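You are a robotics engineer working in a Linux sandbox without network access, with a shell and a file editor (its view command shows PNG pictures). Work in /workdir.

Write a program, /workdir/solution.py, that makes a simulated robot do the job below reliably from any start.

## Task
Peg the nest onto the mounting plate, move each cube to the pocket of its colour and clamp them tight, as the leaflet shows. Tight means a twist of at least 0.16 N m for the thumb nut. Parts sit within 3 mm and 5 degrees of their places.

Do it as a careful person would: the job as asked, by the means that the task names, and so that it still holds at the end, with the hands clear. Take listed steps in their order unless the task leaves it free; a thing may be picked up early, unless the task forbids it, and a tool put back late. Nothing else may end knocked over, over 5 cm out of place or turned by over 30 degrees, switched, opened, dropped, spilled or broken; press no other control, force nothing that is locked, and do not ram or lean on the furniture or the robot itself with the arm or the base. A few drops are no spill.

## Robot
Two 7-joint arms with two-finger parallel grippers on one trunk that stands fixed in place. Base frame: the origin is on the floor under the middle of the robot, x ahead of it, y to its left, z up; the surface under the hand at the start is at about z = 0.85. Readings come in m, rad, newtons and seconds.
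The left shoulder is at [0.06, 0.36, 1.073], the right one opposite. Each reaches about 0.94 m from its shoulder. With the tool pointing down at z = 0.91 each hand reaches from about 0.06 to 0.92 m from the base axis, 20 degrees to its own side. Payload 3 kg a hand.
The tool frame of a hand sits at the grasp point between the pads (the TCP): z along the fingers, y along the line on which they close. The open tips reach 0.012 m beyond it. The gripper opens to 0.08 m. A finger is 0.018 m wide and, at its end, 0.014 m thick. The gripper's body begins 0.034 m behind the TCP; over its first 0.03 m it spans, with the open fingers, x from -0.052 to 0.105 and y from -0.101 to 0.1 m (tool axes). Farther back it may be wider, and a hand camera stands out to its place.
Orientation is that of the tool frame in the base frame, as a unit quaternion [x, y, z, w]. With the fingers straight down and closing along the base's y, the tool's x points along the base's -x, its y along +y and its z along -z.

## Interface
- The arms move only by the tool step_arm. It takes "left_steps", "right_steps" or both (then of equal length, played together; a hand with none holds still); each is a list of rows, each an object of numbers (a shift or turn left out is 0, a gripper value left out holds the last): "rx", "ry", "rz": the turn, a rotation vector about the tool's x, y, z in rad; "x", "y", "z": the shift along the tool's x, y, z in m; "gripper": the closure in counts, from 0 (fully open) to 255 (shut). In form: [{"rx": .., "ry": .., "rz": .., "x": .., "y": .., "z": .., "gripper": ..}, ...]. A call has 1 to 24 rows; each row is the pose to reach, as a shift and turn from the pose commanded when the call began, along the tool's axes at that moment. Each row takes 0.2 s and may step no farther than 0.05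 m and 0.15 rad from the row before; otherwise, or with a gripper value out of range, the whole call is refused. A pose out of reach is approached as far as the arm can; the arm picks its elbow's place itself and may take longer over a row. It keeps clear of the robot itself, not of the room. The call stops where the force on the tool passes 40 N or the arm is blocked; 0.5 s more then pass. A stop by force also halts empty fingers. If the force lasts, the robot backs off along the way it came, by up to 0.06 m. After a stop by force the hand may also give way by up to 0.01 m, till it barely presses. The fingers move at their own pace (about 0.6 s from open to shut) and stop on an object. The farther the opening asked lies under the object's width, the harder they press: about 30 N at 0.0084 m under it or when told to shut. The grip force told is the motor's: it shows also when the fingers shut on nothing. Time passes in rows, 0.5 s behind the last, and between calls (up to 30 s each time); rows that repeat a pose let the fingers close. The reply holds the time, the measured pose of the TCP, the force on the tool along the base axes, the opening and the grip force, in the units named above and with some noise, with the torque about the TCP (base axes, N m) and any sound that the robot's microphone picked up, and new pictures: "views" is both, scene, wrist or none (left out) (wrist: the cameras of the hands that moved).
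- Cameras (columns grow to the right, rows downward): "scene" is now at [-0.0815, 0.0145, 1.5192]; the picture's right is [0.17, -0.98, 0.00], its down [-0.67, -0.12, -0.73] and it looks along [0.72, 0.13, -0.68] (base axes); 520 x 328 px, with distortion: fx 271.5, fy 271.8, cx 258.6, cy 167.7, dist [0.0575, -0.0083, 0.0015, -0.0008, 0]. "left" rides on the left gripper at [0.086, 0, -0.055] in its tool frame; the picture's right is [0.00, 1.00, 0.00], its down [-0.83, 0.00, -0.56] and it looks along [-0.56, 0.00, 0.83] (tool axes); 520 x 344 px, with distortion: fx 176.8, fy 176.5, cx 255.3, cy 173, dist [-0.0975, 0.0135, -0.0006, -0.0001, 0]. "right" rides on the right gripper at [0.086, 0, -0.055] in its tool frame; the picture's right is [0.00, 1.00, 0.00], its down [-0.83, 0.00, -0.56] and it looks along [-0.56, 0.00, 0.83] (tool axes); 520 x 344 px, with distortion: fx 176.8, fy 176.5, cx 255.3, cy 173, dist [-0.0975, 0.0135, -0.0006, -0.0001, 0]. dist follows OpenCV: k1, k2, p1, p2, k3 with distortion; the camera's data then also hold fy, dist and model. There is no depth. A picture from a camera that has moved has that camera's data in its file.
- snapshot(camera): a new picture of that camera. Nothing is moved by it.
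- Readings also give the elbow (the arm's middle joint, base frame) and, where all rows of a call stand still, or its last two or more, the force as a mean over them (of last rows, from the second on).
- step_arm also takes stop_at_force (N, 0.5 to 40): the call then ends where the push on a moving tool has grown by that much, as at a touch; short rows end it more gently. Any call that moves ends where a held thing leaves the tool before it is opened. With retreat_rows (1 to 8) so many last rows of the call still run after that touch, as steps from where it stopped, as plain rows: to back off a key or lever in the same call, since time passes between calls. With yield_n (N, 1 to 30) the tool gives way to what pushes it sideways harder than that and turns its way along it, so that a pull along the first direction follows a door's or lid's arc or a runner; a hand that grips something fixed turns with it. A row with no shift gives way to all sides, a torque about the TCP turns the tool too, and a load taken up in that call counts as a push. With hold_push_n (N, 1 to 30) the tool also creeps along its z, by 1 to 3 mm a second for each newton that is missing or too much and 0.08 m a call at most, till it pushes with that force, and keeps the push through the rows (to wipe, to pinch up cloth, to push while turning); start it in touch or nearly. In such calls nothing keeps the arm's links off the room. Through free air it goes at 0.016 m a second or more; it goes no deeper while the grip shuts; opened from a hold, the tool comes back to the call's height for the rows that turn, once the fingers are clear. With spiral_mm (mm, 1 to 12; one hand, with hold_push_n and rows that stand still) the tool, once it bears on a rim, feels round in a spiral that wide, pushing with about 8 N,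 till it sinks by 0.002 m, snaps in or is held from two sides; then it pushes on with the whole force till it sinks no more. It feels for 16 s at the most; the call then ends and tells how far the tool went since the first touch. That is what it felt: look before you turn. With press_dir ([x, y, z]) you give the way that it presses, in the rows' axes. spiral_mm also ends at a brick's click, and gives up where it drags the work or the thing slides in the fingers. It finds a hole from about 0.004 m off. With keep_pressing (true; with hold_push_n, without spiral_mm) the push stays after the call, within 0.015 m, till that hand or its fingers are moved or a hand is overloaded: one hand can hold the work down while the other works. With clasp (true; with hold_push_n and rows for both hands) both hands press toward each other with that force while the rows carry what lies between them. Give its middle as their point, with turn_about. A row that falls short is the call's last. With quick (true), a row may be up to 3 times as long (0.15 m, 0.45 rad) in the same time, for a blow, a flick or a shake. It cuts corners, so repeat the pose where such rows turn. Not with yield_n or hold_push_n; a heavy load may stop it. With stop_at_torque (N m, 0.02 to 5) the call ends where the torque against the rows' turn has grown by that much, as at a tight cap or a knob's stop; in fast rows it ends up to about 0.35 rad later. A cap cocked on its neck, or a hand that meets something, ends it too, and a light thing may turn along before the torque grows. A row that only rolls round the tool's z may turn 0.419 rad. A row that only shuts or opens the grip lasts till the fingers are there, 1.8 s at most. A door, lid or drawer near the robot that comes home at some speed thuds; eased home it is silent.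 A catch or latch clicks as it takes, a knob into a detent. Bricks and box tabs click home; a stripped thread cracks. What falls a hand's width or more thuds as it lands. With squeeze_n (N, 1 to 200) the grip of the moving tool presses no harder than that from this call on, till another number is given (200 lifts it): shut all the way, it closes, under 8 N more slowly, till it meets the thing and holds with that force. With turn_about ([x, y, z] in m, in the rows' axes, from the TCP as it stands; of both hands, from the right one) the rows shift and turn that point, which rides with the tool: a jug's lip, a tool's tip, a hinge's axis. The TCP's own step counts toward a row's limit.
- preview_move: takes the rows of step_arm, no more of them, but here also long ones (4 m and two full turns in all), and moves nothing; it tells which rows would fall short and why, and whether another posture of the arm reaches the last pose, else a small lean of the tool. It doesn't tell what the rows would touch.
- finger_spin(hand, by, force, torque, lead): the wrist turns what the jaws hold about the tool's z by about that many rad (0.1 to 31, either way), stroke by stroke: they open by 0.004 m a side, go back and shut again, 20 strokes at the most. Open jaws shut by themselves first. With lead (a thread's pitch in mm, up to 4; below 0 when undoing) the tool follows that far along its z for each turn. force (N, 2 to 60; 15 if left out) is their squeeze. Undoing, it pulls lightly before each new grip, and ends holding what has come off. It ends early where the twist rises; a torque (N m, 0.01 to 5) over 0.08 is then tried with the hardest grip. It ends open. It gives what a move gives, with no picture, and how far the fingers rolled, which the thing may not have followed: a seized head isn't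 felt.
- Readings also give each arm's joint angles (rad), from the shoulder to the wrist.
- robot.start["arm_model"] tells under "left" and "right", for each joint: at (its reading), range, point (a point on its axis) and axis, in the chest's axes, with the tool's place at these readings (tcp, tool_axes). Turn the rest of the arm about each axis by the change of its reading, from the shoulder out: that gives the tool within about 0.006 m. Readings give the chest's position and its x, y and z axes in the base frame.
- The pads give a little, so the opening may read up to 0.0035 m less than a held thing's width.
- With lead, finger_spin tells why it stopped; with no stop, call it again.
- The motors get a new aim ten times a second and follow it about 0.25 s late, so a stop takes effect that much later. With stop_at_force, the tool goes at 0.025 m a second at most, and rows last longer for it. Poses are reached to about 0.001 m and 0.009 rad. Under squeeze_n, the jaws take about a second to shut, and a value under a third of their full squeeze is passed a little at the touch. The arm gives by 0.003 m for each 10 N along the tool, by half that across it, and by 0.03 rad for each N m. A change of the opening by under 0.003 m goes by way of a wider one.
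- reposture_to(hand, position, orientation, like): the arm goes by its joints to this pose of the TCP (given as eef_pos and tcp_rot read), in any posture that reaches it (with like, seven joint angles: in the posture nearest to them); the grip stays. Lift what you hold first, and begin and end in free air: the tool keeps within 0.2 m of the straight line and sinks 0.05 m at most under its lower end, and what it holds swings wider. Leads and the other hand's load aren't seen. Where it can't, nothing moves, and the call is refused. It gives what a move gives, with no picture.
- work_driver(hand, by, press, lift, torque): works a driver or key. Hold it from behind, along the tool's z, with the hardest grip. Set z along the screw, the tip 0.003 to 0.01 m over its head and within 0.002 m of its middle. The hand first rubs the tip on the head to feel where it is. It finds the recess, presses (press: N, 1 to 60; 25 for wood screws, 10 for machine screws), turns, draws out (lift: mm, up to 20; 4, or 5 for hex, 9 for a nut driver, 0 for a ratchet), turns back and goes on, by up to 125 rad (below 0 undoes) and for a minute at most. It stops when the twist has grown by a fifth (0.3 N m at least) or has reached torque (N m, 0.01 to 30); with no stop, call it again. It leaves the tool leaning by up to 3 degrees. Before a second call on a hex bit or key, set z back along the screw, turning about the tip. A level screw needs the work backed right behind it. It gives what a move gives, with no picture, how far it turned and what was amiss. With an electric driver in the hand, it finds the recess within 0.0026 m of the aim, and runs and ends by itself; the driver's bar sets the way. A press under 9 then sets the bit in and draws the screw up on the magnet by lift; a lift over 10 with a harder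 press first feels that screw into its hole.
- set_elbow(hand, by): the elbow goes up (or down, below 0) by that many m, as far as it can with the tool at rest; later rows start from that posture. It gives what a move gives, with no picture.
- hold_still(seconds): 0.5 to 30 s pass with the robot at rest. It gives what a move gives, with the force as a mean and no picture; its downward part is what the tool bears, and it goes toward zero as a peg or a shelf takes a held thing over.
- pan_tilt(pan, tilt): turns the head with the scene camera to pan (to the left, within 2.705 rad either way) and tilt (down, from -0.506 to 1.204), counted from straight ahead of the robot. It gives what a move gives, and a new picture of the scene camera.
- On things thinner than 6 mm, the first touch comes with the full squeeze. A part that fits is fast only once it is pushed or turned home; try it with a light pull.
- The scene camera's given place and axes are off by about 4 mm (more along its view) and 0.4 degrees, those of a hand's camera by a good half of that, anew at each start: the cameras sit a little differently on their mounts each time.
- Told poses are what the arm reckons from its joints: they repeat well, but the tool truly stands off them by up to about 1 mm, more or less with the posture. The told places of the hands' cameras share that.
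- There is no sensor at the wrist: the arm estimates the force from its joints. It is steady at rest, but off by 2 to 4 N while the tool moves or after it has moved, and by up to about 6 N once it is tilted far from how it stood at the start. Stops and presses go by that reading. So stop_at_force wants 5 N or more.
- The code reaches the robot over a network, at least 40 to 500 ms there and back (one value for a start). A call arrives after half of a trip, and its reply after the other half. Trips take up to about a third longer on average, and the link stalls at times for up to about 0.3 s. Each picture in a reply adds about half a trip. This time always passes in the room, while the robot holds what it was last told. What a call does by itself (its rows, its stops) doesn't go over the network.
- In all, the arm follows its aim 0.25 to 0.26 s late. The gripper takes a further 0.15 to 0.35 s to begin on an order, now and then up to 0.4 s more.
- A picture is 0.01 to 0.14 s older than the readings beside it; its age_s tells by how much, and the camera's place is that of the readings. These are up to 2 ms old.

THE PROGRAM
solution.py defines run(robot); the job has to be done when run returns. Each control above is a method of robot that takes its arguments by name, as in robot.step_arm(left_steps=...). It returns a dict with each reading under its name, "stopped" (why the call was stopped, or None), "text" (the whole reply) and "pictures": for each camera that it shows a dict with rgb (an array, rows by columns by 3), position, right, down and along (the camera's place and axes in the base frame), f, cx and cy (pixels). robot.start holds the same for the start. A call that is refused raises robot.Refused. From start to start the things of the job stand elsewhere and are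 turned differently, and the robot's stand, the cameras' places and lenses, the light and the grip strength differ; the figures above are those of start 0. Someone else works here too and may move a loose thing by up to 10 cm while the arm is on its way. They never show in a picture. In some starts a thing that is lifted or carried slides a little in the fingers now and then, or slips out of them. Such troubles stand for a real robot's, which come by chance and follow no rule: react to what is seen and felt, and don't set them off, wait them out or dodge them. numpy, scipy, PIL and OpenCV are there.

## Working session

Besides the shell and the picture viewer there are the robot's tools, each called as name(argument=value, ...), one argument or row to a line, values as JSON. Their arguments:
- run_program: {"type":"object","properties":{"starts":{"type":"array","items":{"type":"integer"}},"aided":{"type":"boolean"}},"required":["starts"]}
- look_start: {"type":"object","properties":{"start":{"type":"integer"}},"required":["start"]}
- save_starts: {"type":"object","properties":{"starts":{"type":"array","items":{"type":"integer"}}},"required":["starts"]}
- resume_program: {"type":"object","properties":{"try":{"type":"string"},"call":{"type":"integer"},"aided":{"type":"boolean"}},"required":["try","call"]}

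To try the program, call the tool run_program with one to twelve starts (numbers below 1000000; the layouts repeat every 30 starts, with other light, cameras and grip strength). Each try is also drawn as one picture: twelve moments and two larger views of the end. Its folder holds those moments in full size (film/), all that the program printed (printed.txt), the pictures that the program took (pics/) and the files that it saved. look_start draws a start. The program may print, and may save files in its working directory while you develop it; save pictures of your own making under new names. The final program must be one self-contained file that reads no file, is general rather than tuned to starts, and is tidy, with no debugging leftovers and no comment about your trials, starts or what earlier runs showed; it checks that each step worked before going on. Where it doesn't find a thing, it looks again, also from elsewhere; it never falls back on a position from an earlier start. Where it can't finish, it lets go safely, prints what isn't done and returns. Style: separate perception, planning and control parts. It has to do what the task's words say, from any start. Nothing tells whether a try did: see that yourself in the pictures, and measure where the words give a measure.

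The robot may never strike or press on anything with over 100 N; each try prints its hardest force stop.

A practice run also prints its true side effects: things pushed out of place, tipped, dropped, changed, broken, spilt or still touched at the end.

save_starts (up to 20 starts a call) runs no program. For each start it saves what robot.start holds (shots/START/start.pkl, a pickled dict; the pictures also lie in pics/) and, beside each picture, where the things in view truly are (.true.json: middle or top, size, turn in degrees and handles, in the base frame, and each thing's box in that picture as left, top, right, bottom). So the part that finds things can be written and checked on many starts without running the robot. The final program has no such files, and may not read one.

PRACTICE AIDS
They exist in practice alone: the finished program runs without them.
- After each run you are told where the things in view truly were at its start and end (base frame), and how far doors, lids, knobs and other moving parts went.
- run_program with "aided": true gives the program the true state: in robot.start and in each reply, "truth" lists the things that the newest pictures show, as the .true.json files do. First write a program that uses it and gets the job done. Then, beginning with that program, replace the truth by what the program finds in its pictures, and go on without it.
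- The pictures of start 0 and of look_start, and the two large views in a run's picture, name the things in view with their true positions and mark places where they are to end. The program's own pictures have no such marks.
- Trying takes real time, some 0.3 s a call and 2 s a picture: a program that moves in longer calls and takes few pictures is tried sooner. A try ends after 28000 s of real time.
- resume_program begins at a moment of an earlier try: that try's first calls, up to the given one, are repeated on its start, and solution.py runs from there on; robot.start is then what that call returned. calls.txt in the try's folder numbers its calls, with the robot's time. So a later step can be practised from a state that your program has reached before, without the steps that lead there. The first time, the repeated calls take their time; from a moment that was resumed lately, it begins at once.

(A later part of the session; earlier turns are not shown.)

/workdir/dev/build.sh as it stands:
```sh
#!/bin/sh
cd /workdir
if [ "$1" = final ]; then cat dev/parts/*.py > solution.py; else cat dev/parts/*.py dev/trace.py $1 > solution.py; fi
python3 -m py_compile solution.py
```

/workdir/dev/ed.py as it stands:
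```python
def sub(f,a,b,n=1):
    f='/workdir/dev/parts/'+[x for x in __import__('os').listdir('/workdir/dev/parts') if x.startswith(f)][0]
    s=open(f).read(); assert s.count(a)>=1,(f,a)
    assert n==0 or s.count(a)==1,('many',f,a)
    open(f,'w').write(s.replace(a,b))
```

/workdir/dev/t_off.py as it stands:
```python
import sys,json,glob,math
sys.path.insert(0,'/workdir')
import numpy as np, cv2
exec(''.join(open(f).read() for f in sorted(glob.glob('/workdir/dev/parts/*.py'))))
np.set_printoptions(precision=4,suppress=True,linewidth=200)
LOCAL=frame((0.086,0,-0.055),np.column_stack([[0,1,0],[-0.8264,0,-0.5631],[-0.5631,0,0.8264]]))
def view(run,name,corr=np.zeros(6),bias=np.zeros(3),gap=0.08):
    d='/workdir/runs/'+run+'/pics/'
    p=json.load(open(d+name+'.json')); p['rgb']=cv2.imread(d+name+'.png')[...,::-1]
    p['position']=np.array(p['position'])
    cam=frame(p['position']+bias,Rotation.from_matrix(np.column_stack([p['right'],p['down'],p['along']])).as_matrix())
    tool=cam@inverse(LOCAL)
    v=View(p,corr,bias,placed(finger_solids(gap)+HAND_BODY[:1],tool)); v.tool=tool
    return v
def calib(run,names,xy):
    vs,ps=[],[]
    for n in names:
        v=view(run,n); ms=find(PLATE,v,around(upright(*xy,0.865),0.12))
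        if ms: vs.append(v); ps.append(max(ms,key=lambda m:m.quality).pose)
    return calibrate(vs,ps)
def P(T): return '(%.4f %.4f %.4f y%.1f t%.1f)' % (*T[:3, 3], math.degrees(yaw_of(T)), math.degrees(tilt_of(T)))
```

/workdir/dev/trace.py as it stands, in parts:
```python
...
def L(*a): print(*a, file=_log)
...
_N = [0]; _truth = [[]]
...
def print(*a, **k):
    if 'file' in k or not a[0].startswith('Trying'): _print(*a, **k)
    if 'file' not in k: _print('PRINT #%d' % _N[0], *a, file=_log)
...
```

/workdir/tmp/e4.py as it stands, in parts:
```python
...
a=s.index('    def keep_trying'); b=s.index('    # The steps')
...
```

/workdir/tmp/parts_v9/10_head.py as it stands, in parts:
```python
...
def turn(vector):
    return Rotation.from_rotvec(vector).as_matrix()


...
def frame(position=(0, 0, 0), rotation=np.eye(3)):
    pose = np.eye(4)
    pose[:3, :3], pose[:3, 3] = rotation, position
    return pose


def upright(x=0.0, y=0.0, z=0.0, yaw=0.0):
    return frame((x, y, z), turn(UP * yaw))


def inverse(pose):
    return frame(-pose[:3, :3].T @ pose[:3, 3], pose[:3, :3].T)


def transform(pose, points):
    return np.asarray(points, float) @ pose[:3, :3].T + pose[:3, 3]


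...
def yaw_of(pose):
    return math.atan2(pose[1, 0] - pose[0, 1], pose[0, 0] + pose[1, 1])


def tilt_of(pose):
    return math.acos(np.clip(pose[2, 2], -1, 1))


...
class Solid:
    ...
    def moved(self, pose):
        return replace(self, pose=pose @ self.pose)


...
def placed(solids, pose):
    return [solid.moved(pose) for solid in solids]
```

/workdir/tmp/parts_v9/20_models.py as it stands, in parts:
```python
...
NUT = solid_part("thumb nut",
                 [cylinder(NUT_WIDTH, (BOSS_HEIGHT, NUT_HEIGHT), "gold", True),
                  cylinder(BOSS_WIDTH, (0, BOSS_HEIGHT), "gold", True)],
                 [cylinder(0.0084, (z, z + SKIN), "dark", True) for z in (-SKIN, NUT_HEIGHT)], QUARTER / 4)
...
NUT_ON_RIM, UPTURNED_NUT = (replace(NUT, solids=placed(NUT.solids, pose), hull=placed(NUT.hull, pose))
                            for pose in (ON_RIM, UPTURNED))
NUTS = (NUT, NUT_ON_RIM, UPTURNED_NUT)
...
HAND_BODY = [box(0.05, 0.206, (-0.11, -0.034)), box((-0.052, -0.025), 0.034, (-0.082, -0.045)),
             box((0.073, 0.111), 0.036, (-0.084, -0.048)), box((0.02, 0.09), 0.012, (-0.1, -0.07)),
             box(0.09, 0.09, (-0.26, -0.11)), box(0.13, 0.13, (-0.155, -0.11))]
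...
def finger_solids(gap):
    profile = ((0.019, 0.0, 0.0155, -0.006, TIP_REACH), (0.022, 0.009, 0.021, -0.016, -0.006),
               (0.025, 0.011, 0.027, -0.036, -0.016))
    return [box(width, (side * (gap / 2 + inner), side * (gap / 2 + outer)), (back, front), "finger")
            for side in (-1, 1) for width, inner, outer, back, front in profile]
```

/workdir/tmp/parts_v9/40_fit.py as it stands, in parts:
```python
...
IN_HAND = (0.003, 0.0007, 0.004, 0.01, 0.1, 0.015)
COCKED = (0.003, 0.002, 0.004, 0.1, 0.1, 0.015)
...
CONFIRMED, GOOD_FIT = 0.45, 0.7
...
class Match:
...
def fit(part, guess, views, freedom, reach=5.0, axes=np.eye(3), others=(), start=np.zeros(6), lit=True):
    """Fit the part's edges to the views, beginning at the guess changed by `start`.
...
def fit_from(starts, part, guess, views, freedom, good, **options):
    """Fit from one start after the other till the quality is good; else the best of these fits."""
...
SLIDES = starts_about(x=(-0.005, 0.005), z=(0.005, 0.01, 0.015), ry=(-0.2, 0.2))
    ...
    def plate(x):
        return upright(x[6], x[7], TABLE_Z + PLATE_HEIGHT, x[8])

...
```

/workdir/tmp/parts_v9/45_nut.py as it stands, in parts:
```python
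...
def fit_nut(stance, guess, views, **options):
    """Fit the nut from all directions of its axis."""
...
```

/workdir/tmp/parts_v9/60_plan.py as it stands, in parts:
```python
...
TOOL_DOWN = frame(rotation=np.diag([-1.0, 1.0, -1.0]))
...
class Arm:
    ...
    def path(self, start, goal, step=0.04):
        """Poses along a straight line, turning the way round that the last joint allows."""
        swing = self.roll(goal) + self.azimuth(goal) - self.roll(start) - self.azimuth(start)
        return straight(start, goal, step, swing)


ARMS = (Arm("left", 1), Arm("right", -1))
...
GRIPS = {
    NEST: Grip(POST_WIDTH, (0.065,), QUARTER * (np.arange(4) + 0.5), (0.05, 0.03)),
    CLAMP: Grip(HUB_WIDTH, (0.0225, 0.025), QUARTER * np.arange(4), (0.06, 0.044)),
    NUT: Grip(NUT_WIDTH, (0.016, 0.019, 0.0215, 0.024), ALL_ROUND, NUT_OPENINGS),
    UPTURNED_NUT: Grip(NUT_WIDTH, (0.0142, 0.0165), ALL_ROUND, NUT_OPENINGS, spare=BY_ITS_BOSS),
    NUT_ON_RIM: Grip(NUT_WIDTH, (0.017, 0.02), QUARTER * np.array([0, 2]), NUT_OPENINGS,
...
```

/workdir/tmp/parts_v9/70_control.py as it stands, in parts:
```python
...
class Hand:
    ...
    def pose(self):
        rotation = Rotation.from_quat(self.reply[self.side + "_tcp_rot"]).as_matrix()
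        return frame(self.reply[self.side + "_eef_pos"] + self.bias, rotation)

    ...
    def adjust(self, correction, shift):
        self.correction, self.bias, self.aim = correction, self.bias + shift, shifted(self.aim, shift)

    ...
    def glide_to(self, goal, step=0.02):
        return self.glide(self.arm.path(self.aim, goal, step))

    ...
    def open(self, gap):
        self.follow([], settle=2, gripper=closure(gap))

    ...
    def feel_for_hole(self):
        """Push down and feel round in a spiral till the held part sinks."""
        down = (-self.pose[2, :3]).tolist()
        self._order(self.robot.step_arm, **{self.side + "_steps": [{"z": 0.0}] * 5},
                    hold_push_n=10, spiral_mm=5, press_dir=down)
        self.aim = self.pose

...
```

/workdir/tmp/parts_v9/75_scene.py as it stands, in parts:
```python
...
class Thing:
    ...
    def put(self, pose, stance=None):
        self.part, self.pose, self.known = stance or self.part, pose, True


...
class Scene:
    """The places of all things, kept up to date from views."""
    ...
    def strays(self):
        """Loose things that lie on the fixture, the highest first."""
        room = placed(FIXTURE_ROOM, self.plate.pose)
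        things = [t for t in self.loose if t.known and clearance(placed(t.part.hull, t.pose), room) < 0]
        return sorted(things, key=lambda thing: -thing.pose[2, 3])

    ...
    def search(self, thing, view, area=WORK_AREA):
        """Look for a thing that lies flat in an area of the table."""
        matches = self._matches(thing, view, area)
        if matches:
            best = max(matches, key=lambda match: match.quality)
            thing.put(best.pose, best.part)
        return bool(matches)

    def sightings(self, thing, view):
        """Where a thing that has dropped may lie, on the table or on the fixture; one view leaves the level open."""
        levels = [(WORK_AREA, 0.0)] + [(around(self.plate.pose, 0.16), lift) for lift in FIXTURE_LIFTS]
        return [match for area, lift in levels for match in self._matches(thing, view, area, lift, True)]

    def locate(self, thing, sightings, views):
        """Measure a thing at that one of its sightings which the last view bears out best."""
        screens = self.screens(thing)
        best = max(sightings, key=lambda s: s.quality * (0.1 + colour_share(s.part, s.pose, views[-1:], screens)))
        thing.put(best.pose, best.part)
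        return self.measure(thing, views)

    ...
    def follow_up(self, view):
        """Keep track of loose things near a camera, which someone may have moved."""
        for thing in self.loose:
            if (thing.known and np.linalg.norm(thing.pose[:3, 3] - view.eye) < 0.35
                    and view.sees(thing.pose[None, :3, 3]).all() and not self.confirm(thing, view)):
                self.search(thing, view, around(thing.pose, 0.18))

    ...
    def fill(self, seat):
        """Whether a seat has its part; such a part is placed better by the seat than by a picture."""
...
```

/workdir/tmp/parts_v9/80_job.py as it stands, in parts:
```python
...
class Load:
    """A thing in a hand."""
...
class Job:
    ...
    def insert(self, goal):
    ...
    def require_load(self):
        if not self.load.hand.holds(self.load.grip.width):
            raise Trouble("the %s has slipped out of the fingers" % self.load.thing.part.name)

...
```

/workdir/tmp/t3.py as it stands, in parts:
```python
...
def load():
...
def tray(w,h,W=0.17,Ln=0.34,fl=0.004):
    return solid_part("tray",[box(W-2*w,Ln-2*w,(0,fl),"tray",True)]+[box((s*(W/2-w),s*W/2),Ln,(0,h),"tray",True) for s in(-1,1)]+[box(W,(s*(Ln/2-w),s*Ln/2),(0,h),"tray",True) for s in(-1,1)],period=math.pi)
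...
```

resume_program(
  try="050_start1207",
  call=182,
  aided=true,
)

```text
start 1207: the program ran to its end; ended at 461 s after 2 calls; force stops 0; side effects: nest nut is still touched; picture: runs/051_start1207/film.png
truly, at the start (base frame, m): cube nest middle [0.541, -0.006, 0.906], turned -72.0 degrees; blue cube middle [0.809, -0.399, 0.875], turned 23.0 degrees; white cube middle [0.944, -0.352, 0.875], turned -77.0 degrees; red cube middle [0.564, -0.484, 0.875], turned -145.0 degrees; blue cube middle [0.837, -0.314, 0.875], turned 84.0 degrees; cross clamp middle [0.607, 0.379, 0.86], turned -43.0 degrees; thumb nut middle [0.526, 0.193, 0.858], turned -130.0 degrees; nest kit tray middle [0.66, 0.16, 0.857], turned -90.0 degrees
truly, at the end (base frame, m): cube nest middle [0.615, -0.151, 0.907], turned -90.0 degrees; blue cube middle [0.65, -0.116, 0.896], turned 90.0 degrees; white cube middle [0.58, -0.185, 0.896], turned 0.0 degrees; red cube middle [0.65, -0.185, 0.896], turned -90.0 degrees; blue cube middle [0.58, -0.116, 0.896], turned 91.0 degrees; cross clamp middle [0.615, -0.15, 0.931], turned -45.0 degrees; thumb nut middle [0.617, -0.148, 1.005], turned 168.0 degrees; cube fixture leaflet middle [0.92, -0.06, 0.983], turned -90.0 degrees; nest kit tray middle [0.66, 0.16, 0.857], turned -90.0 degrees
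[{'name': 'thumb nut', 'centre': [0.617, -0.148, 1.005], 'size': [0.028, 0.027, 0.016], 'yaw': 168.0, 'tilt': 4, 'foot_top_z': [0.996, 1.015]}]
time_s: 461.0
left_eef_pos: [0.6162, -0.1481, 1.0147]
left_tcp_rot: [0.629, 0.777, 0.001, 0.001]
left_force: [1.1, -0.6, -1.8]
left_mean force: [1.09, -0.58, -1.77]
left_torque: [0.12, 0.19, 0.06]
left_finger_gap: 0.0267
left_grasp_force: 40.6
left_joint angles: [0.295, 0.876, 0.773, 1.096, -0.583, 1.372, -0.382]
left_elbow: [0.3119, 0.223, 1.2298]
right_eef_pos: [0.4486, -0.4794, 1.1494]
right_tcp_rot: [0.001, 1.0, -0.001, 0.002]
right_force: [0.6, -1.6, 1.2]
right_mean force: [0.62, -1.53, 1.17]
right_torque: [0.09, 0.17, -0.04]
right_finger_gap: 0.0561
right_grasp_force: 0.2
right_joint angles: [-0.78, -0.529, 0.405, 2.349, 0.208, 1.288, -0.482]
right_elbow: [0.016, -0.2711, 1.384]
left j
```

```bash
cd /workdir && cp tmp/final_v9.py solution.py
```

```text
(no output)
```

```bash
cd /workdir && cat > tmp/a.py <<'E'
exec(open('/workdir/dev/t_off.py').read())
R='050_start1207'
cal=json.load(open('/workdir/tmp/cal1207.json'))
C={'right':(np.array(cal[0][0]),np.zeros(3)),'left':(np.array(cal[1][0]),np.array(cal[0][1][:3])-cal[1][1][:3])}
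def V(n,gap=0.08): return view(R,n,*C[n.split('_')[1]],gap)
for n in '058_right 064_right 077_right 083_right 112_right 117_right 129_right 137_right 143_right 170_right 175_right 188_left 195_left 199_left 213_left 220_left 225_left'.split():
    v=V(n); print(n,P(v.tool@TOOL_DOWN))
v=V('220_left',0.0267); tool=v.tool
for h in (0.016,0.019,0.0215):
    guess=tool@inverse(upright(z=h)@TOOL_DOWN)
    for fr,name in ((IN_HAND,'inhand'),(COCKED,'cocked')):
        m=fit_from(SLIDES,NUT,guess,[v],fr,GOOD_FIT,reach=6.0,axes=tool[:3,:3],lit=False)
        print(h,name,P(m.pose),'centre',transform(m.pose,[0,0,0.008]),'q %.2f'%m.quality,m.count,'held',(inverse(tool)@m.pose)[:3,3], (inverse(tool)@m.pose)[:3,2])
vs=[V('211_left',0.056),V('213_left',0.056)]
m=fit_nut(NUT,upright(0.526,0.193,0.85),vs); print(m.part is NUT,P(m.pose),m.quality)
E
python3 tmp/a.py
```

```text
058_right (0.6147 -0.1511 0.9800 y45.0 t0.0)
064_right (0.6131 -0.1515 0.9998 y44.8 t0.0)
077_right (0.6497 -0.1152 0.9647 y89.9 t0.5)
083_right (0.6492 -0.1159 0.9846 y90.3 t0.2)
112_right (0.5765 -0.1149 0.9639 y89.6 t0.2)
117_right (0.5791 -0.1162 0.9877 y90.5 t0.0)
129_right (0.6485 -0.1861 0.9619 y89.8 t0.5)
137_right (0.6494 -0.1851 0.9633 y89.7 t0.3)
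143_right (0.6487 -0.1858 0.9957 y90.1 t0.0)
170_right (0.5761 -0.1857 0.9644 y89.7 t0.4)
175_right (0.5792 -0.1867 0.9926 y90.1 t0.5)
188_left (0.6150 -0.1487 1.0197 y-45.2 t0.2)
195_left (0.6146 -0.1492 1.0172 y-44.7 t0.3)
199_left (0.5267 0.1902 0.9380 y-33.7 t1.2)
213_left (0.4510 0.1684 0.9334 y11.5 t18.3)
220_left (0.6162 -0.1481 1.0133 y-78.1 t0.0)
225_left (0.6133 -0.1456 1.0453 y-78.2 t2.5)
0.016 inhand (0.6160 -0.1482 0.9978 y-78.1 t2.9) centre [ 0.6158 -0.1478  1.0058] q 0.55 138 held [-0.     -0.0003  0.0155] [ 0.0528 -0.0028 -0.9986]
0.016 cocked (0.6173 -0.1508 0.9933 y-78.1 t3.1) centre [ 0.617  -0.1512  1.0012] q 0.55 145 held [-0.0029  0.0004  0.0201] [-0.0354 -0.0361 -0.9987]
0.019 inhand (0.6160 -0.1483 0.9977 y-78.1 t3.0) centre [ 0.6159 -0.1479  1.0057] q 0.55 138 held [-0.0002 -0.0003  0.0156] [ 0.0539 -0.0027 -0.9986]
0.019 cocked (0.6165 -0.1485 0.9974 y-78.1 t3.2) centre [ 0.6161 -0.1482  1.0054] q 0.54 137 held [-0.0004  0.0001  0.0159] [ 0.0481 -0.0288 -0.9984]
0.0215 inhand (0.6160 -0.1484 0.9976 y-78.1 t3.0) centre [ 0.6159 -0.148   1.0056] q 0.54 138 held [-0.0003 -0.0003  0.0157] [ 0.0544 -0.0028 -0.9985]
0.0215 cocked (0.6166 -0.1486 0.9972 y-78.1 t3.2) centre [ 0.6162 -0.1483  1.0052] q 0.54 137 held [-0.0006  0.0002  0.0161] [ 0.0471 -0.0311 -0.9984]
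True (0.4773 0.1738 0.8485 y0.0 t13.8) 0.8435042332443011
```

```bash
cd /workdir && cat > tmp/a.py <<'E'
exec(open('/workdir/dev/t_off.py').read())
R='050_start1207'
cal=json.load(open('/workdir/tmp/cal1207.json'))
C={'right':(np.array(cal[0][0]),np.zeros(3)),'left':(np.array(cal[1][0]),np.array(cal[0][1][:3])-cal[1][1][:3])}
def V(n,gap=0.08): return view(R,n,*C[n.split('_')[1]],gap)
v=V('220_left',0.0267); tool=frame(np.array([0.6162,-0.1481,1.0147])+C['left'][1],Rotation.from_quat([0.629,0.777,0.001,0.001]).as_matrix())
v.hand=placed(finger_solids(0.0267)+HAND_BODY[:1],tool)
for h,x in itertools.product((0.016,0.019,0.0215),(0,-0.002,0.002)):
    guess=tool@frame((x,0,0))@inverse(upright(z=h)@TOOL_DOWN)
    ms=[fit(NUT,guess,[v],IN_HAND,reach=6.0,axes=tool[:3,:3],lit=False,start=s) for s in SLIDES]
    ms=sorted(ms,key=lambda m:-m.quality); seen=[]
    for m in ms:
        hd=(inverse(tool)@m.pose)[:3,3]*1000
        if all(np.linalg.norm(hd-s[0])>1.5 for s in seen): seen.append((hd,m.quality,math.degrees(tilt_of(m.pose))))
    print(h,x,' | '.join('%s q%.2f t%.1f'%(a.round(1),b,c) for a,b,c in seen[:3]))
s=Scene(); s.plate.put(upright(*cal[0][1][:3],math.radians(cal[0][1][3]))); s.tray.put(upright(0.66,0.16,0.85))
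for seat in s.seats[:-1]:
    t=next(t for t in s.loose if t.part is seat.part); t.put(seat.pose); s.fill(seat)
v=V('273_left'); sg=s.sightings(s.nut,v); print('sightings',[(P(m.pose),round(m.quality,2)) for m in sg])
print(s.locate(s.nut,sg,[v,V('280_left')]),NUTS.index(s.nut.part),P(s.nut.pose))
for n,gone in (('284_right',0),('286_right',0),('299_right',1),('301_right',1),('315_right',2),('317_right',2),('329_right',3)):
    for t in [s.clamp,s.cubes[3],s.cubes[2]][:gone]: t.known=False
    s.follow_up(V(n)); print(n,NUTS.index(s.nut.part),P(s.nut.pose),[t.part.name for t in s.strays()])
E
time python3 tmp/a.py; cat dev/t_hand.py; grep -h -A1 "spiral_mm" runs/*/log.txt | grep -v "^#\|^--" | sed 's/.*gap [0-9.]* [0-9.]* //' | sed 's/[0-9.]\+/N/g' | sort | uniq -c | sort -rn | cut -c1-330
```

```text
0.016 0 [ 0.1  0.3 16.9] q0.54 t3.1 | [-2.5  0.4 20.5] q0.54 t0.2 | [ 3.1  0.5 21.2] q0.30 t9.2
0.016 -0.002 [-2.5  0.4 20.6] q0.55 t0.2 | [-0.2  0.3 17.1] q0.54 t3.3 | [ 2.2  0.5 21.7] q0.30 t9.8
0.016 0.002 [ 0.5  0.4 16.7] q0.55 t2.8 | [-1.4  0.3 19.2] q0.54 t1.0 | [ 3.7  0.5 20.7] q0.30 t8.7
0.019 0 [-2.6  0.4 21.5] q0.57 t2.1 | [-0.   0.3 17. ] q0.55 t3.2 | [ 2.7  0.5 21.4] q0.30 t9.4
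0.019 -0.002 [-0.4  0.3 17.3] q0.54 t3.4 | [-5.4  0.3 25.3] q0.49 t5.6 | [ 2.1  0.5 21.8] q0.30 t9.9
0.019 0.002 [-2.   0.4 20.4] q0.55 t0.6 | [ 0.2  0.3 16.9] q0.55 t3.0 | [ 3.4  0.5 21. ] q0.30 t8.9
0.0215 0 [-0.2  0.3 17.2] q0.54 t3.2 | [-5.2  0.3 25.2] q0.50 t6.1 | [-0.5  0.6 33. ] q0.31 t7.7
0.0215 -0.002 [-0.5  0.3 17.4] q0.54 t3.4 | [-6.1  0.3 26. ] q0.51 t5.9 | [-1.3  0.6 33.3] q0.31 t6.8
0.0215 0.002 [-2.1  0.4 21.1] q0.57 t2.3 | [ 0.1  0.3 16.9] q0.54 t3.0 | [ 0.9  0.5 31.9] q0.30 t8.3
sightings [('(0.6164 -0.0945 0.8790 y0.0 t11.1)', np.float64(0.35))]
True 1 (0.6121 -0.0944 0.8823 y178.8 t0.0)
284_right 1 (0.6143 -0.0973 0.8818 y178.9 t6.6) ['thumb nut']
286_right 1 (0.6072 -0.0953 0.8815 y178.7 t20.5) ['thumb nut']
299_right 1 (0.6072 -0.0953 0.8815 y178.7 t20.5) ['thumb nut']
301_right 1 (0.6072 -0.0953 0.8815 y178.7 t20.5) ['thumb nut']
315_right 1 (0.6072 -0.0953 0.8815 y178.7 t20.5) ['thumb nut']
317_right 0 (0.6029 -0.0504 0.8501 y0.0 t5.7) []
329_right 0 (0.6029 -0.0504 0.8501 y0.0 t5.7) []
import sys,glob,json,math,os,re,pickle
import numpy as np
from PIL import Image
sys.path.insert(0,'/workdir')
import solution as S
CAM=S.frame(S.HAND_CAMERA,S.Rotation.from_matrix(np.array([[0,1,0],[-.8283,0,-.5603],[-.5603,0,.8283]]).T).as_matrix())
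def test(tag,p,corr,tool,gap,h,extra=''):
    v=S.View(p,corr,np.zeros(3),S.placed(S.finger_solids(gap)+S.HAND_BODY[:1],tool))
    guess=tool@S.inverse(S.upright(z=h)@S.TOOL_DOWN); out=[]
    for fr in (S.IN_HAND,(0.003,0.0007,0.004,0.05,0.1,0.015),(0.003,0.002,0.004,0.1,0.1,0.015)):
        m=S.fit_from(S.SLIDES,S.NUT,guess,[v],fr,S.GOOD_FIT,reach=6.0,axes=tool[:3,:3],lit=False)
        held=S.inverse(tool)@m.pose; up=held[:3,2]
        out.append('q%.2f side%5.1f fore%5.1f y%4.1f'%(m.quality,math.degrees(up[1]),math.degrees(up[0]),held[1,3]*1000))
    print(tag,' | '.join(out),extra,flush=True)
for a in sys.argv[1:]:
    if a.endswith('.json'):
        p=json.load(open(a)); p['rgb']=np.asarray(Image.open(a[:-5]+'.png').convert('RGB'))
        for k in('position','right','down','along'): p[k]=np.array(p[k])
        cam=S.frame(p['position'],S.Rotation.from_matrix(np.column_stack([p['right'],p['down'],p['along']])).as_matrix())
        test(a[5:],p,np.zeros(6),cam@S.inverse(CAM),0.0265,0.019); continue
    cs=[];n=0;h=None
    for l in open(a+'/log.txt'):
        if m:=re.match(r'#(\d+) snapshot .*(left|right)',l): n,side=int(m.group(1)),m.group(2)
        if l.startswith('   calib'): cs.append(np.array([float(x) for x in re.search(r'\[(.*?)\]',l).group(1).split()]))
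        if l.startswith('PICK thumb nut'): h=float(re.findall(r'\[(.*?)\]',l)[-1].split()[2]) if l.startswith('PICK thumb nut (') else 0.016
        if l.startswith('   fit thumb nut (') and 'inhand' in l and len(cs)>1 and h:
            r=pickle.load(open(f'{a}/{n:03d}.pkl','rb')); last=r['last']
            tool=S.frame(last[side+'_eef_pos'],S.Rotation.from_quat(last[side+'_tcp_rot']).as_matrix())
            test(f'{a[5:]}:{n}',r['pic'],cs[side=='left'],tool,last[side+'_finger_gap'],h,'tt '+l.split()[-1]+' gap %.4f'%last[side+'_finger_gap'])
      9 the left tool went since the first touch: [-N, -N, -N] | stopped in row N (left hand): it sank and bears again, or is held from two sides; the commanded pose is now the measured one
      7 the left tool went since the first touch: [N, -N, -N] | stopped in row N (left hand): it sank and bears again, or is held from two sides; the commanded pose is now the measured one
      4 the left tool went since the first touch: [-N, N, N] | stopped in row N (left hand): it sank and bears again, or is held from two sides; the commanded pose is now the measured one
      3 the right tool went since the first touch: [N, N, -N] | stopped in row N (right hand): it sank and bears again, or is held from two sides; the commanded pose is now the measured one
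      3 the right tool went since the first touch: [-N, -N, -N] | stopped in row N (right hand): it sank and bears again, or is held from two sides; the commanded pose is now the measured one
      2 the right tool went since the first touch: [-N, N, -N] | stopped in row N (right hand): it sank and bears again, or is held from two sides; the commanded pose is now the measured one
      2 the right tool went since the first touch: [-N, N, -N]
      2 the left tool went since the first touch: [N, N, -N] | stopped in row N (left hand): it sank and bears again, or is held from two sides; the commanded pose is now the measured one
      2 the left tool went since the first touch: [-N, N, -N] | stopped in row N (left hand): it sank and bears again, or is held from two sides; the commanded pose is now the measured one
      1 the right tool went since the first touch: [-N, -N, N] | stopped in row N (right hand): it sank and bears again, or is held from two sides; the commanded pose is now the measured one
      1 the right tool went since the first touch: [-N, -N, N]
      1 the right tool went since the first touch: [-N, -N, -N]
      1 the left tool went since the first touch: [N, -N, N] | stopped in row N (left hand): it sank and bears again, or is held from two sides; the commanded pose is now the measured one
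      1 the left tool went since the first touch: [-N, -N, N] | stopped in row N (left hand): it sank and bears again, or is held from two sides; the commanded pose is now the measured one
real	0m39.978s
user	0m32.870s
sys	0m0.328s
```

```bash
cd /workdir && python3 - <<'E'
import glob,re
rows=[]
for f in sorted(glob.glob('runs/0[1-4]*/log.txt')):
    h=None;z=None;sp=False;q=None
    for l in open(f):
        if l.startswith('PICK'):
            h=float(re.findall(r'\[(.*?)\]',l)[-1].split()[2]) if l.startswith('PICK thumb nut (') else (0.016 if 'nut' in l else None); sp=False
        if 'spiral_mm' in l: sp=True
        if l.startswith('   fit thumb nut (') and 'inhand' in l: q=re.search(r'q (\S+)/',l).group(1)
        if m:=re.match(r'\s+t[\d.]+ \[\s*(\S+)\s+(\S+)\s+([\d.]+)',l): z=float(m.group(3))
        if l.startswith('LETGO thumb nut') and h and 'None' not in l:
            d=[float(x) for x in re.search(r'seat \[(.*?)\]',l).group(1).split()]
            if abs(d[0])<8 and abs(d[1])<8: rows.append((f[5:17],d[2],round((z-0.95-h)*1000,1),sp,q))
print(len(rows))
import numpy as np
a=np.array([r[1:3] for r in rows]); print(np.percentile(a,[0,5,25,50,75,90,95,100],axis=0).round(1))
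for r in rows:
    if r[1]>1.0 or r[2]>1.5 or r[3]: print(r)
E
```

```text
50
[[-3.1 -3.9]
 [-2.9 -3.2]
 [-1.6 -2.4]
 [-1.  -1.6]
 [-0.5 -1.1]
 [-0.1 -0.7]
 [ 0.1 -0.4]
 [ 0.4  0.6]]
('020_start61/', -1.0, -1.3, True, '0.82')
('020_start64/', -2.6, -2.1, True, '0.82')
('020_start70/', -1.2, -2.0, True, '0.78')
('020_start83/', -1.8, -1.4, True, '0.90')
('028_start107', -2.9, -1.7, True, '0.84')
('028_start110', -1.0, -0.8, True, '0.83')
('028_start112', -2.0, -2.4, True, '0.85')
('028_start93/', -0.5, -0.9, True, '0.85')
('029_start118', -3.1, -2.7, True, '0.90')
('030_start122', -1.8, -2.4, True, '0.74')
('030_start128', -2.5, -1.7, True, '0.83')
('032_start131', -2.6, -3.1, True, '0.81')
('032_start138', -1.9, -1.5, True, '0.75')
('032_start152', 0.4, 0.6, True, '0.78')
('033_start133', -1.1, -2.2, True, '0.76')
('036_start188', -2.2, -2.7, True, '0.75')
('044_start112', -0.7, -1.0, True, '0.59')
```

```bash
cd /workdir && python3 - <<'E'
import sys; sys.path.insert(0,'dev')
from ed import sub
sub('80','''    chances: int        # how often it may still be tried at its seat with this grasp

''','''    chances: int        # how often it may still be tried at its seat with this grasp

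    def __post_init__(self):
        self.first_hold = self.hold

''')
sub('80','''        self.require_load()
        if hand.pose[2, 3] - tool[2, 3] > 0.004:
            hand.feel_for_hole()
            self.require_load()
        if hand.pose[2, 3] - tool[2, 3] > 0.004:
            hand.glide_to(''','''        self.require_load()
        stuck = hand.over(tool) > 0.004
        if seat.part is NUT:    # its depth in the fingers is hard to see, so the grasp has a say as well
            stuck = max(hand.over(tool), hand.over(goal @ load.first_hold)) > 0.002
        if stuck:
            stuck = not hand.feel_for_hole() or hand.over(tool) > 0.004
            self.require_load()
        if stuck:
            hand.glide_to(''')
sub('70','''    def look(self):''','''    def over(self, pose):
        return self.pose[2, 3] - pose[2, 3]

    def look(self):''')
sub('70','''        """Push down and feel round in a spiral till the held part sinks."""''','''        """Push down and feel round in a spiral till the held part sinks; False if nothing ended the search."""''')
sub('70','''                    hold_push_n=10, spiral_mm=5, press_dir=down)
        self.aim = self.pose
''','''                    hold_push_n=10, spiral_mm=5, press_dir=down)
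        self.aim = self.pose
        return bool(self.reply["stopped"])
''')
sub('75','''        """Keep track of loose things near a camera, which someone may have moved."""
        for thing in self.loose:
            if (thing.known and np.linalg.norm(thing.pose[:3, 3] - view.eye) < 0.35
''','''        """Keep track of loose things near a camera, which someone may have moved; one hemmed in shows too little."""
        for thing in self.loose:
            if (thing.known and not thing.hemmed_in and np.linalg.norm(thing.pose[:3, 3] - view.eye) < 0.35
''')
E
cat > dev/x_1207.py <<'E'

_CAL=[([-0.000247, 0.001964, -1.6e-05, -0.002754, 0.000795, 0.000859], [0.614319, -0.150991, 0.865, -0.1377]), ([-0.001737, 0.002119, -0.001861, 0.000448, 0.007476, -0.005097], [0.615008, -0.150566, 0.865, 0.25])]
_init=Job.__init__
def _init2(self,robot):
    _init(self,robot); s=self.scene
    s.plate.put(upright(*_CAL[0][1][:3],math.radians(_CAL[0][1][3]))); s.tray.put(upright(0.66,0.16,0.85,0.0))
    for arm,(c,p) in zip(reversed(ARMS),_CAL):
        self.hands[arm].adjust(np.array(c),s.plate.pose[:3,3]-p[:3])
    for seat in s.seats[:-1]:
        t=next(t for t in s.loose if t.part is seat.part); t.put(seat.pose); s.fill(seat)
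    _state(self)
Job.__init__=_init2
Job.survey=lambda self: True
Job.calibrate=lambda self,arm: True
E
cat dev/x_1207.py - > dev/x_1207a.py <<'E'
def _state(self):
    left=self.hands[ARMS[0]]; s=self.scene
    s.nut.pose=upright(0.5,0.2,0.85)
    self.load=Load(left,s.nut,GRIPS[NUT],inverse(upright(z=0.019)@TOOL_DOWN),s.seats[-1],2)
    self.landing=lambda goals,_l=self.landing: _l([upright(*s.seats[-1].pose[:3,3],yaw_of(left.pose@TOOL_DOWN))])
    def wrong(part,guess,view,tool):
        return tool@frame((-0.0026,0.0004,0.0215),turn((0,-0.036,0))@TOOL_DOWN[:3,:3])
    globals()['fit_in_hand']=wrong
_lg3=Job.let_go
def _lg4(self,gap):
    h=self.load.hand; h.look(); L('BEFORE',[t for t in _truth[0] if t['name'] in('thumb nut','cube nest')])
    L('SECOND SPIRAL',h.feel_for_hole()); h.look(); L('AFTER',[t for t in _truth[0] if t['name'] in('thumb nut','cube nest')])
    _lg3(self,gap)
Job.let_go=_lg4
MOST_MOVES=3
E
sh dev/build.sh dev/x_1207a.py
```

```text
(no output)
```

resume_program(
  try="050_start1207",
  call=182,
  aided=true,
)

```text
start 1207: the program ran to its end; ended at 746 s after 71 calls; force stops 0; side effects: none; picture: runs/052_start1207/film.png
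truly, at the start (base frame, m): cube nest middle [0.541, -0.006, 0.906], turned -72.0 degrees; blue cube middle [0.809, -0.399, 0.875], turned 23.0 degrees; white cube middle [0.944, -0.352, 0.875], turned -77.0 degrees; red cube middle [0.564, -0.484, 0.875], turned -145.0 degrees; blue cube middle [0.837, -0.314, 0.875], turned 84.0 degrees; cross clamp middle [0.607, 0.379, 0.86], turned -43.0 degrees; thumb nut middle [0.526, 0.193, 0.858], turned -130.0 degrees; nest kit tray middle [0.66, 0.16, 0.857], turned -90.0 degrees
truly, at the end (base frame, m): cube nest middle [0.615, -0.151, 0.907], turned -90.0 degrees; blue cube middle [0.65, -0.117, 0.896], turned 89.0 degrees; white cube middle [0.579, -0.185, 0.896], turned -1.0 degrees; red cube middle [0.65, -0.187, 0.896], turned -91.0 degrees; blue cube middle [0.581, -0.116, 0.896], turned 90.0 degrees; cross clamp middle [0.615, -0.151, 0.931], turned -46.0 degrees; thumb nut middle [0.615, -0.151, 0.949], turned 159.0 degrees
The thumb nut bears a twist of 0.53 N m and stands 0.3 mm over the clamp, which is 2.0 degrees askew.
The fixture is built and clamped tight.
```

```bash
cd /workdir && cp tmp/final_v9.py solution.py; sed -n 1,45p runs/052_start1207/log.txt | grep -v "^         off" | cut -c1-360
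```

```text
#1 step_arm {'left_steps': "4 rows, last {'x': -0.0022, 'y': -0.0017, 'z': -0.0023, 'rx': 0.0031, 'ry': -0.0025}"}
      t461.4 [ 0.6156 -0.1503  1.0178] F [0.5, -1.3, -0.6] T [0.11, 0.29, 0.16] gap 0.0267 40.1 
#2 snapshot {'camera': 'left'}
   fit cross clamp (0.6140 -0.1501 0.9210 y45.1 t0.0) d [-0.3  0.9 -0. ] q 0.63/0.96 n339 inplace  v1 err [-1.  -0.1 -0. ] dyaw 0.1 truetilt 0
#3 step_arm {'left_steps': "6 rows, last {'x': 0.0026, 'y': -0.0013, 'z': 0.0332, 'rx': 0.0028, 'ry': 0.0363, 'rz': 0.0001}"}
      t463.6 [ 0.6139 -0.1479  0.9844] F [0.6, 0.0, -0.3] T [-0.12, 0.17, 0.11] gap 0.0267 40.0 
#4 step_arm {'left_steps': "11 rows, last {'x': -0.0007, 'y': 0.0001, 'z': 0.0158, 'rx': -0.0058, 'ry': -0.003, 'rz': -0.0029}", 'stop_at_force': 8.0}
      t466.5 [ 0.614  -0.1479  0.9746] F [0.5, 0.0, 0.8] T [0.03, 0.1, 0.01] gap 0.0265 40.3 stopped in row 11 (left hand): the force on the tool changed by as much as was asked; the commanded pose now lies on the row's line, as far along as the tool got
#5 step_arm {'left_steps': '5 rows, last {}', 'hold_push_n': 10, 'spiral_mm': 5, 'press_dir': [-0.03686269018015224, -0.0010363005271528739, 0.9993198027427952]}
      t473.3 [ 0.6144 -0.1522  0.9661] F [0.2, 0.5, -0.1] T [0.1, 0.09, 0.1] gap 0.026 40.4 the left tool went since the first touch: [0.0002, -0.0034, -0.0085] | stopped in row 5 (left hand): it sank and bears again, or is held from two sides; the commanded pose is now the measured one
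#6 snapshot {'camera': 'left'}
BEFORE [{'name': 'cube nest', 'centre': [0.614, -0.151, 0.907], 'size': [0.132, 0.132, 0.101], 'yaw': -90.0, 'tilt': 0, 'foot_top_z': [0.856, 0.957]}, {'name': 'thumb nut', 'centre': [0.614, -0.151, 0.957], 'size': [0.028, 0.027, 0.016], 'yaw': 173.0, 'tilt': 0, 'foot_top_z': [0.949, 0.965]}]
#7 step_arm {'left_steps': '5 rows, last {}', 'hold_push_n': 10, 'spiral_mm': 5, 'press_dir': [-0.037161479335055654, 0.001829057195058742, 0.9993075997926798]}
      t479.5 [ 0.6152 -0.1529  0.966 ] F [-2.8, -0.5, 1.6] T [0.18, -0.01, 0.05] gap 0.026 40.0 the left tool went since the first touch: [0.001, -0.0006, 0.0] | stopped in row 5 (left hand): it sank and bears again, or is held from two sides; the commanded pose is now the measured one
SECOND SPIRAL True
#8 snapshot {'camera': 'left'}
AFTER [{'name': 'cube nest', 'centre': [0.615, -0.152, 0.907], 'size': [0.132, 0.132, 0.101], 'yaw': -90.0, 'tilt': 0, 'foot_top_z': [0.856, 0.957]}, {'name': 'thumb nut', 'centre': [0.615, -0.152, 0.957], 'size': [0.028, 0.027, 0.016], 'yaw': 173.0, 'tilt': 0, 'foot_top_z': [0.949, 0.965]}]
LETGO thumb nut (0.6153 -0.1551 0.9444 y-78.3 t0.2) vs seat [ 1.3 -5.  -5.5]
#9 step_arm {'left_steps': '3 rows, last {} g150'}
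      t481.3 [ 0.6162 -0.1527  0.9659] F [0.1, -1.6, 0.6] T [0.06, 0.2, 0.12] gap 0.0332 0.0 
#10 step_arm {'left_steps': "7 rows, last {'x': 0.0024, 'y': -0.0001, 'z': -0.072}"}
      t483.3 [ 0.6163 -0.153   1.0378] F [0.5, -0.6, -0.4] T [0.0, 0.15, 0.09] gap 0.0332 0.0 
#11 snapshot {'camera': 'left'}
   fit thumb nut (0.6148 -0.1508 0.9500 y-78.0 t0.1) d [ 0.8 -0.7  0. ] q 0.79/1.00 n127 seated  v1 err [-0.2  1.2  1. ] dyaw -3.5 truetilt 0
#12 step_arm {'left_steps': "22 rows, last {'x': 0.6286, 'y': -0.0324, 'z': -0.0867, 'rx': 0.0216, 'ry': -0.0274, 'rz': -1.3071}"}
      t495.5 [0.4568 0.4528 1.1461] F [0.3, -0.9, -0.6] T [0.03, -0.04, 0.05] gap 0.0332 0.0 
#13 step_arm {'left_steps': "4 rows, last {'x': 0.0088, 'y': 0.0271, 'z': -0.0049, 'ry': -0.0014, 'rz': -0.0594}"}
      t496.9 [0.4502 0.4805 1.1505] F [1.9, -0.2, -1.0] T [-0.15, 0.27, 0.13] gap 0.0332 0.1 
#14 step_arm {'right_steps': "16 rows, last {'x': -0.1407, 'y': 0.3198, 'z': 0.0887, 'rx': -0.0027, 'ry': 0.0036, 'rz': -0.3625} g77"}
      t500.8 [ 0.5904 -0.1603  1.0601] F [-1.9, -1.7, 2.8] T [0.11, -0.18, -0.07] gap 0.0561 0.1 
#15 snapshot {'camera': 'right'}
#16 step_arm {'right_steps': "9 rows, last {'x': -0.0261, 'z': 0.0226, 'rz': -0.831} g77"}
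      t503.4 [ 0.6148 -0.1512  1.0374] F [-0.8, -0.6, 2.9] T [0.06, -0.04, -0.06] gap 0.0561 0.0 
#17 snapshot {'camera': 'right'}
   fit thumb nut (0.6148 -0.1508 0.9484 y-78.0 t3.8) d [ 0.  -0.  -1.6] q 0.86/1.00 n231 any nutfit v2 err [-0.3  0.7 -0.6] dyaw -3.5 truetilt 0
   fit thumb nut (0.6149 -0.1508 0.9484 y-78.0 t3.8) d [0.1 0.  0. ] q 0.86/1.00 n127 inplace  v1 err [-0.2  0.7 -0.6] dyaw -3.5 truetilt 0
   fit cross clamp (0.6146 -0.1513 0.9210 y43.6 t0.7) d [ 0.3 -0.3 -0. ] q 0.54/1.00 n495 seated  v2 err [-0.4 -0.4 -0. ] dyaw -1.4 truetilt 0
```

```bash
cd /workdir && cat dev/x_1207.py - > dev/x_1207b.py <<'E'
def _state(self):
    s=self.scene; s.nut.pose=s.seats[-1].pose
_adv=Job.advance
_t0=_time.time()
def _adv2(self):
    L('CLOCK %.0f'%(_time.time()-_t0))
    if _N[0]>330: raise RuntimeError('enough')
    return _adv(self)
Job.advance=_adv2
E
sh dev/build.sh dev/x_1207b.py
```

```text
(no output)
```

resume_program(
  try="050_start1207",
  call=188,
  aided=true,
)

```text
start 1207: the program ran to its end; ended at 973 s after 142 calls; force stops 0; side effects: none; picture: runs/053_start1207/film.png
truly, at the start (base frame, m): cube nest middle [0.541, -0.006, 0.906], turned -72.0 degrees; blue cube middle [0.809, -0.399, 0.875], turned 23.0 degrees; white cube middle [0.944, -0.352, 0.875], turned -77.0 degrees; red cube middle [0.564, -0.484, 0.875], turned -145.0 degrees; blue cube middle [0.837, -0.314, 0.875], turned 84.0 degrees; cross clamp middle [0.607, 0.379, 0.86], turned -43.0 degrees; thumb nut middle [0.526, 0.193, 0.858], turned -130.0 degrees; nest kit tray middle [0.66, 0.16, 0.857], turned -90.0 degrees
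truly, at the end (base frame, m): cube nest middle [0.615, -0.151, 0.907], turned -90.0 degrees; blue cube middle [0.651, -0.117, 0.896], turned 90.0 degrees; white cube middle [0.58, -0.186, 0.896], turned 0.0 degrees; red cube middle [0.65, -0.186, 0.896], turned -91.0 degrees; blue cube middle [0.581, -0.116, 0.896], turned 90.0 degrees; cross clamp middle [0.615, -0.152, 0.931], turned -46.0 degrees; thumb nut middle [0.615, -0.151, 0.949], turned 91.0 degrees
truly, parts that move: feeder power switch turns from -12 (shut) to 12 (open) degrees: -12 at the start, -12 to -12 on the way, -12 at the end
The thumb nut bears a twist of 0.53 N m and stands -0.3 mm over the clamp, which is 0.6 degrees askew.
The fixture is built and clamped tight.
```

```bash
cd /workdir && cp tmp/final_v9.py solution.py; grep -E "CLOCK|PRINT|PICK|LETGO" runs/053_start1207/log.txt | cut -c1-200
```

```text
CLOCK 27
PICK thumb nut/UP (0.6244 -0.0798 0.8735 y2.9 t40.4) right lean 0.00 settle [0. 0. 0.] open 0.036 cost 14.6 [0.     0.     0.0165]
CLOCK 226
PRINT #46 Trying again: the thumb nut does not lie in the fingers as it should
CLOCK 260
PICK thumb nut/UP (0.5139 0.1315 0.8496 y-0.0 t0.0) left lean 0.00 settle [0. 0. 0.] open 0.056 cost 10.7 [0.     0.     0.0142]
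CLOCK 411
LETGO thumb nut (0.6147 -0.1507 0.9484 y44.3 t0.3) vs seat [ 0.7  0.7 -1.6]
CLOCK 448
PRINT #140 The thumb nut bears a twist of 0.53 N m and stands -0.3 mm over the clamp, which is 0.6 degrees askew.
PRINT #142 The fixture is built and clamped tight.
```

```bash
cd /workdir && python3 dev/lg.py 053_start1207 22 47 | grep -v nofind | cut -c1-200 | tail -42; cat dev/x_1207.py - > dev/x_1207b.py <<'E'
def _state(self):
    s=self.scene; s.nut.put(upright(0.6121,-0.0944,0.8823,math.radians(178.8)),NUT_ON_RIM); s.nut.hemmed_in=True
_adv=Job.advance
_t0=_time.time()
def _adv2(self):
    L('CLOCK %.0f'%(_time.time()-_t0))
    if _time.time()-_t0>1500: raise RuntimeError('enough')
    return _adv(self)
Job.advance=_adv2
E
sh dev/build.sh dev/x_1207b.py
```

```text
#22 step R 8r g140 t551.6 [ 0.6207 -0.0232 0.9405] F [0.8 0.2 1.9] Tz -0.03 gap 0.0359 0.1
#23 step R 5r t553.2 [ 0.623 -0.0396 0.9206] F [1.1 -1.0 1.9] Tz 0.01 gap 0.0359 0.0
#24 step R 13r feel t556.4 [ 0.6237 -0.0686 0.8857] F [0.0 -0.7 1.8] Tz 0.09 gap 0.0359 0.1
#25 step R 1r g255 t557.7 [ 0.6236 -0.069 0.8857] F [-0.4 -0.6 2.1] Tz 0.09 gap 0.0271 39.5
#26 step R 23r t563.0 [ 0.5402 -0.2412 1.1488] F [0.6 -0.7 -0.3] Tz -0.09 gap 0.0271 39.7
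#27 step L 15r g77 t566.6 [0.5405 0.24 1.1499] F [-0.2 0.0 -1.2] Tz 0.16 gap 0.0554 0.1
#28 step L 15r t570.2 [0.5408 0.1006 1.1398] F [0.4 -2.0 -0.1] Tz -0.05 gap 0.0554 0.1
#29 step R 15r t573.9 [ 0.5413 -0.0001 1.1406] F [-0.8 1.8 -1.4] Tz -0.15 gap 0.0271 40.1
#30 snap R
   fit thumb nut/UP (0.5410 0.0158 1.1400 y-91.6 t90.2) d [ 0. -0.5 -0.4] q 0.65/1.00 n213 inhand multi v1 err [-0.2 -0.2 -1. ] dyaw -3.6 tt 89
#31 step L 5r t578.5 [0.5416 0.0566 1.1397] F [0.9 -1.5 -0.9] Tz -0.01 gap 0.0554 0.0
#32 step L 14r feel t581.9 [0.5421 0.0159 1.14 ] F [1.3 -2.2 -0.9] Tz -0.22 gap 0.0554 0.0
#33 step L 1r g255 t583.6 [0.5414 0.0158 1.1399] F [-1.3 -2.3 -1.1] Tz -0.27 gap 0.026 40.2
#34 step R 3r g77 t585.2 [0.5409 0.0001 1.1412] F [-0.5 1.9 -0.5] Tz -0.11 gap 0.0561 0.0
#35 step R 3r g77 t586.5 [0.5408 0.0001 1.1412] F [-0.5 1.8 -0.7] Tz -0.14 gap 0.0561 0.0
#36 step R 10r t589.1 [ 0.5395 -0.0996 1.14 ] F [-1.3 1.9 1.4] Tz -0.27 gap 0.0561 0.0
#37 step R 15r t592.7 [ 0.5407 -0.2399 1.1497] F [-0.4 -0.8 3.0] Tz -0.05 gap 0.0561 0.1
#38 step L 9r t595.1 [0.5411 0.0999 1.1395] F [0.9 -2.8 0.1] Tz -0.07 gap 0.026 40.5
#39 step L 15r t598.8 [0.5401 0.2408 1.1497] F [0.7 -0.4 0.1] Tz 0.07 gap 0.0 29.0 heard: thud thud | stopped in row 15 (left hand): the held thing left the tool; the commanded pose is
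CLOCK 226
#40 step R 12r t602.0 [ 0.4495 -0.4794 1.1502] F [-1.9 -0.1 1.6] Tz 0.08 gap 0.0561 0.1
#41 step L 22r t607.1 [ 0.6123 -0.133 1.0199] F [0.7 0.5 0.3] Tz -0.04 gap 0.0 29.5
#42 step L 4r t608.5 [ 0.615 -0.15 1.014] F [0.9 -0.2 -0.2] Tz -0.05 gap 0.0 29.1
#43 snap L
   fit thumb nut (0.6142 -0.1488 0.9952 y-90.2 t1.7) d [-0.1 1.6 -2.8] q 0.23/1.00 n64 inhand multi v1 err [ 100.2 -280.6 145.2] dyaw -3.7 tt 180
   fit thumb nut (0.6152 -0.1486 0.9953 y-90.2 t3.5) d [ 0.9 1.9 -2.7] q 0.23/1.00 n66 multi v1 err [ 101.6 -280.4 145.3] dyaw -3.7 tt 180
#44 step L 4r t616.0 [ 0.615 -0.15 1.014] F [1.0 0.4 -0.9] Tz -0.01 gap 0.0 29.1
#45 step L 3r g150 t617.6 [ 0.615 -0.15 1.014] F [0.9 0.3 -0.9] Tz 0.0 gap 0.033 0.0
#46 step L 7r t619.7 [ 0.615 -0.1506 1.0855] F [0.6 -0.5 0.1] Tz 0.12 gap 0.033 0.1
PRINT #46 Trying again: the thumb nut does not lie in the fingers as it should
CLOCK 260
#47 step L 21r t624.7 [0.458 0.4526 1.1478] F [0.9 -0.6 -0.5] Tz -0.06 gap 0.033 0.0
```

resume_program(
  try="050_start1207",
  call=188,
  aided=true,
)

```text
start 1207: the program ran to its end; ended at 1205 s after 220 calls; force stops 0; side effects: none; picture: runs/054_start1207/film.png
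truly, at the start (base frame, m): cube nest middle [0.541, -0.006, 0.906], turned -72.0 degrees; blue cube middle [0.809, -0.399, 0.875], turned 23.0 degrees; white cube middle [0.944, -0.352, 0.875], turned -77.0 degrees; red cube middle [0.564, -0.484, 0.875], turned -145.0 degrees; blue cube middle [0.837, -0.314, 0.875], turned 84.0 degrees; cross clamp middle [0.607, 0.379, 0.86], turned -43.0 degrees; thumb nut middle [0.526, 0.193, 0.858], turned -130.0 degrees; nest kit tray middle [0.66, 0.16, 0.857], turned -90.0 degrees
truly, at the end (base frame, m): cube nest middle [0.615, -0.151, 0.907], turned -90.0 degrees; blue cube middle [0.651, -0.117, 0.896], turned 89.0 degrees; white cube middle [0.58, -0.186, 0.896], turned 0.0 degrees; red cube middle [0.649, -0.186, 0.896], turned -90.0 degrees; blue cube middle [0.58, -0.116, 0.896], turned 89.0 degrees; cross clamp middle [0.615, -0.151, 0.931], turned -45.0 degrees; thumb nut middle [0.615, -0.151, 0.949], turned -143.0 degrees
truly, parts that move: feeder power switch turns from -12 (shut) to 12 (open) degrees: -12 at the start, -12 to -12 on the way, -12 at the end
The thumb nut bears a twist of 0.51 N m and stands 0.1 mm over the clamp, which is 0.5 degrees askew.
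The fixture is built and clamped tight.
```

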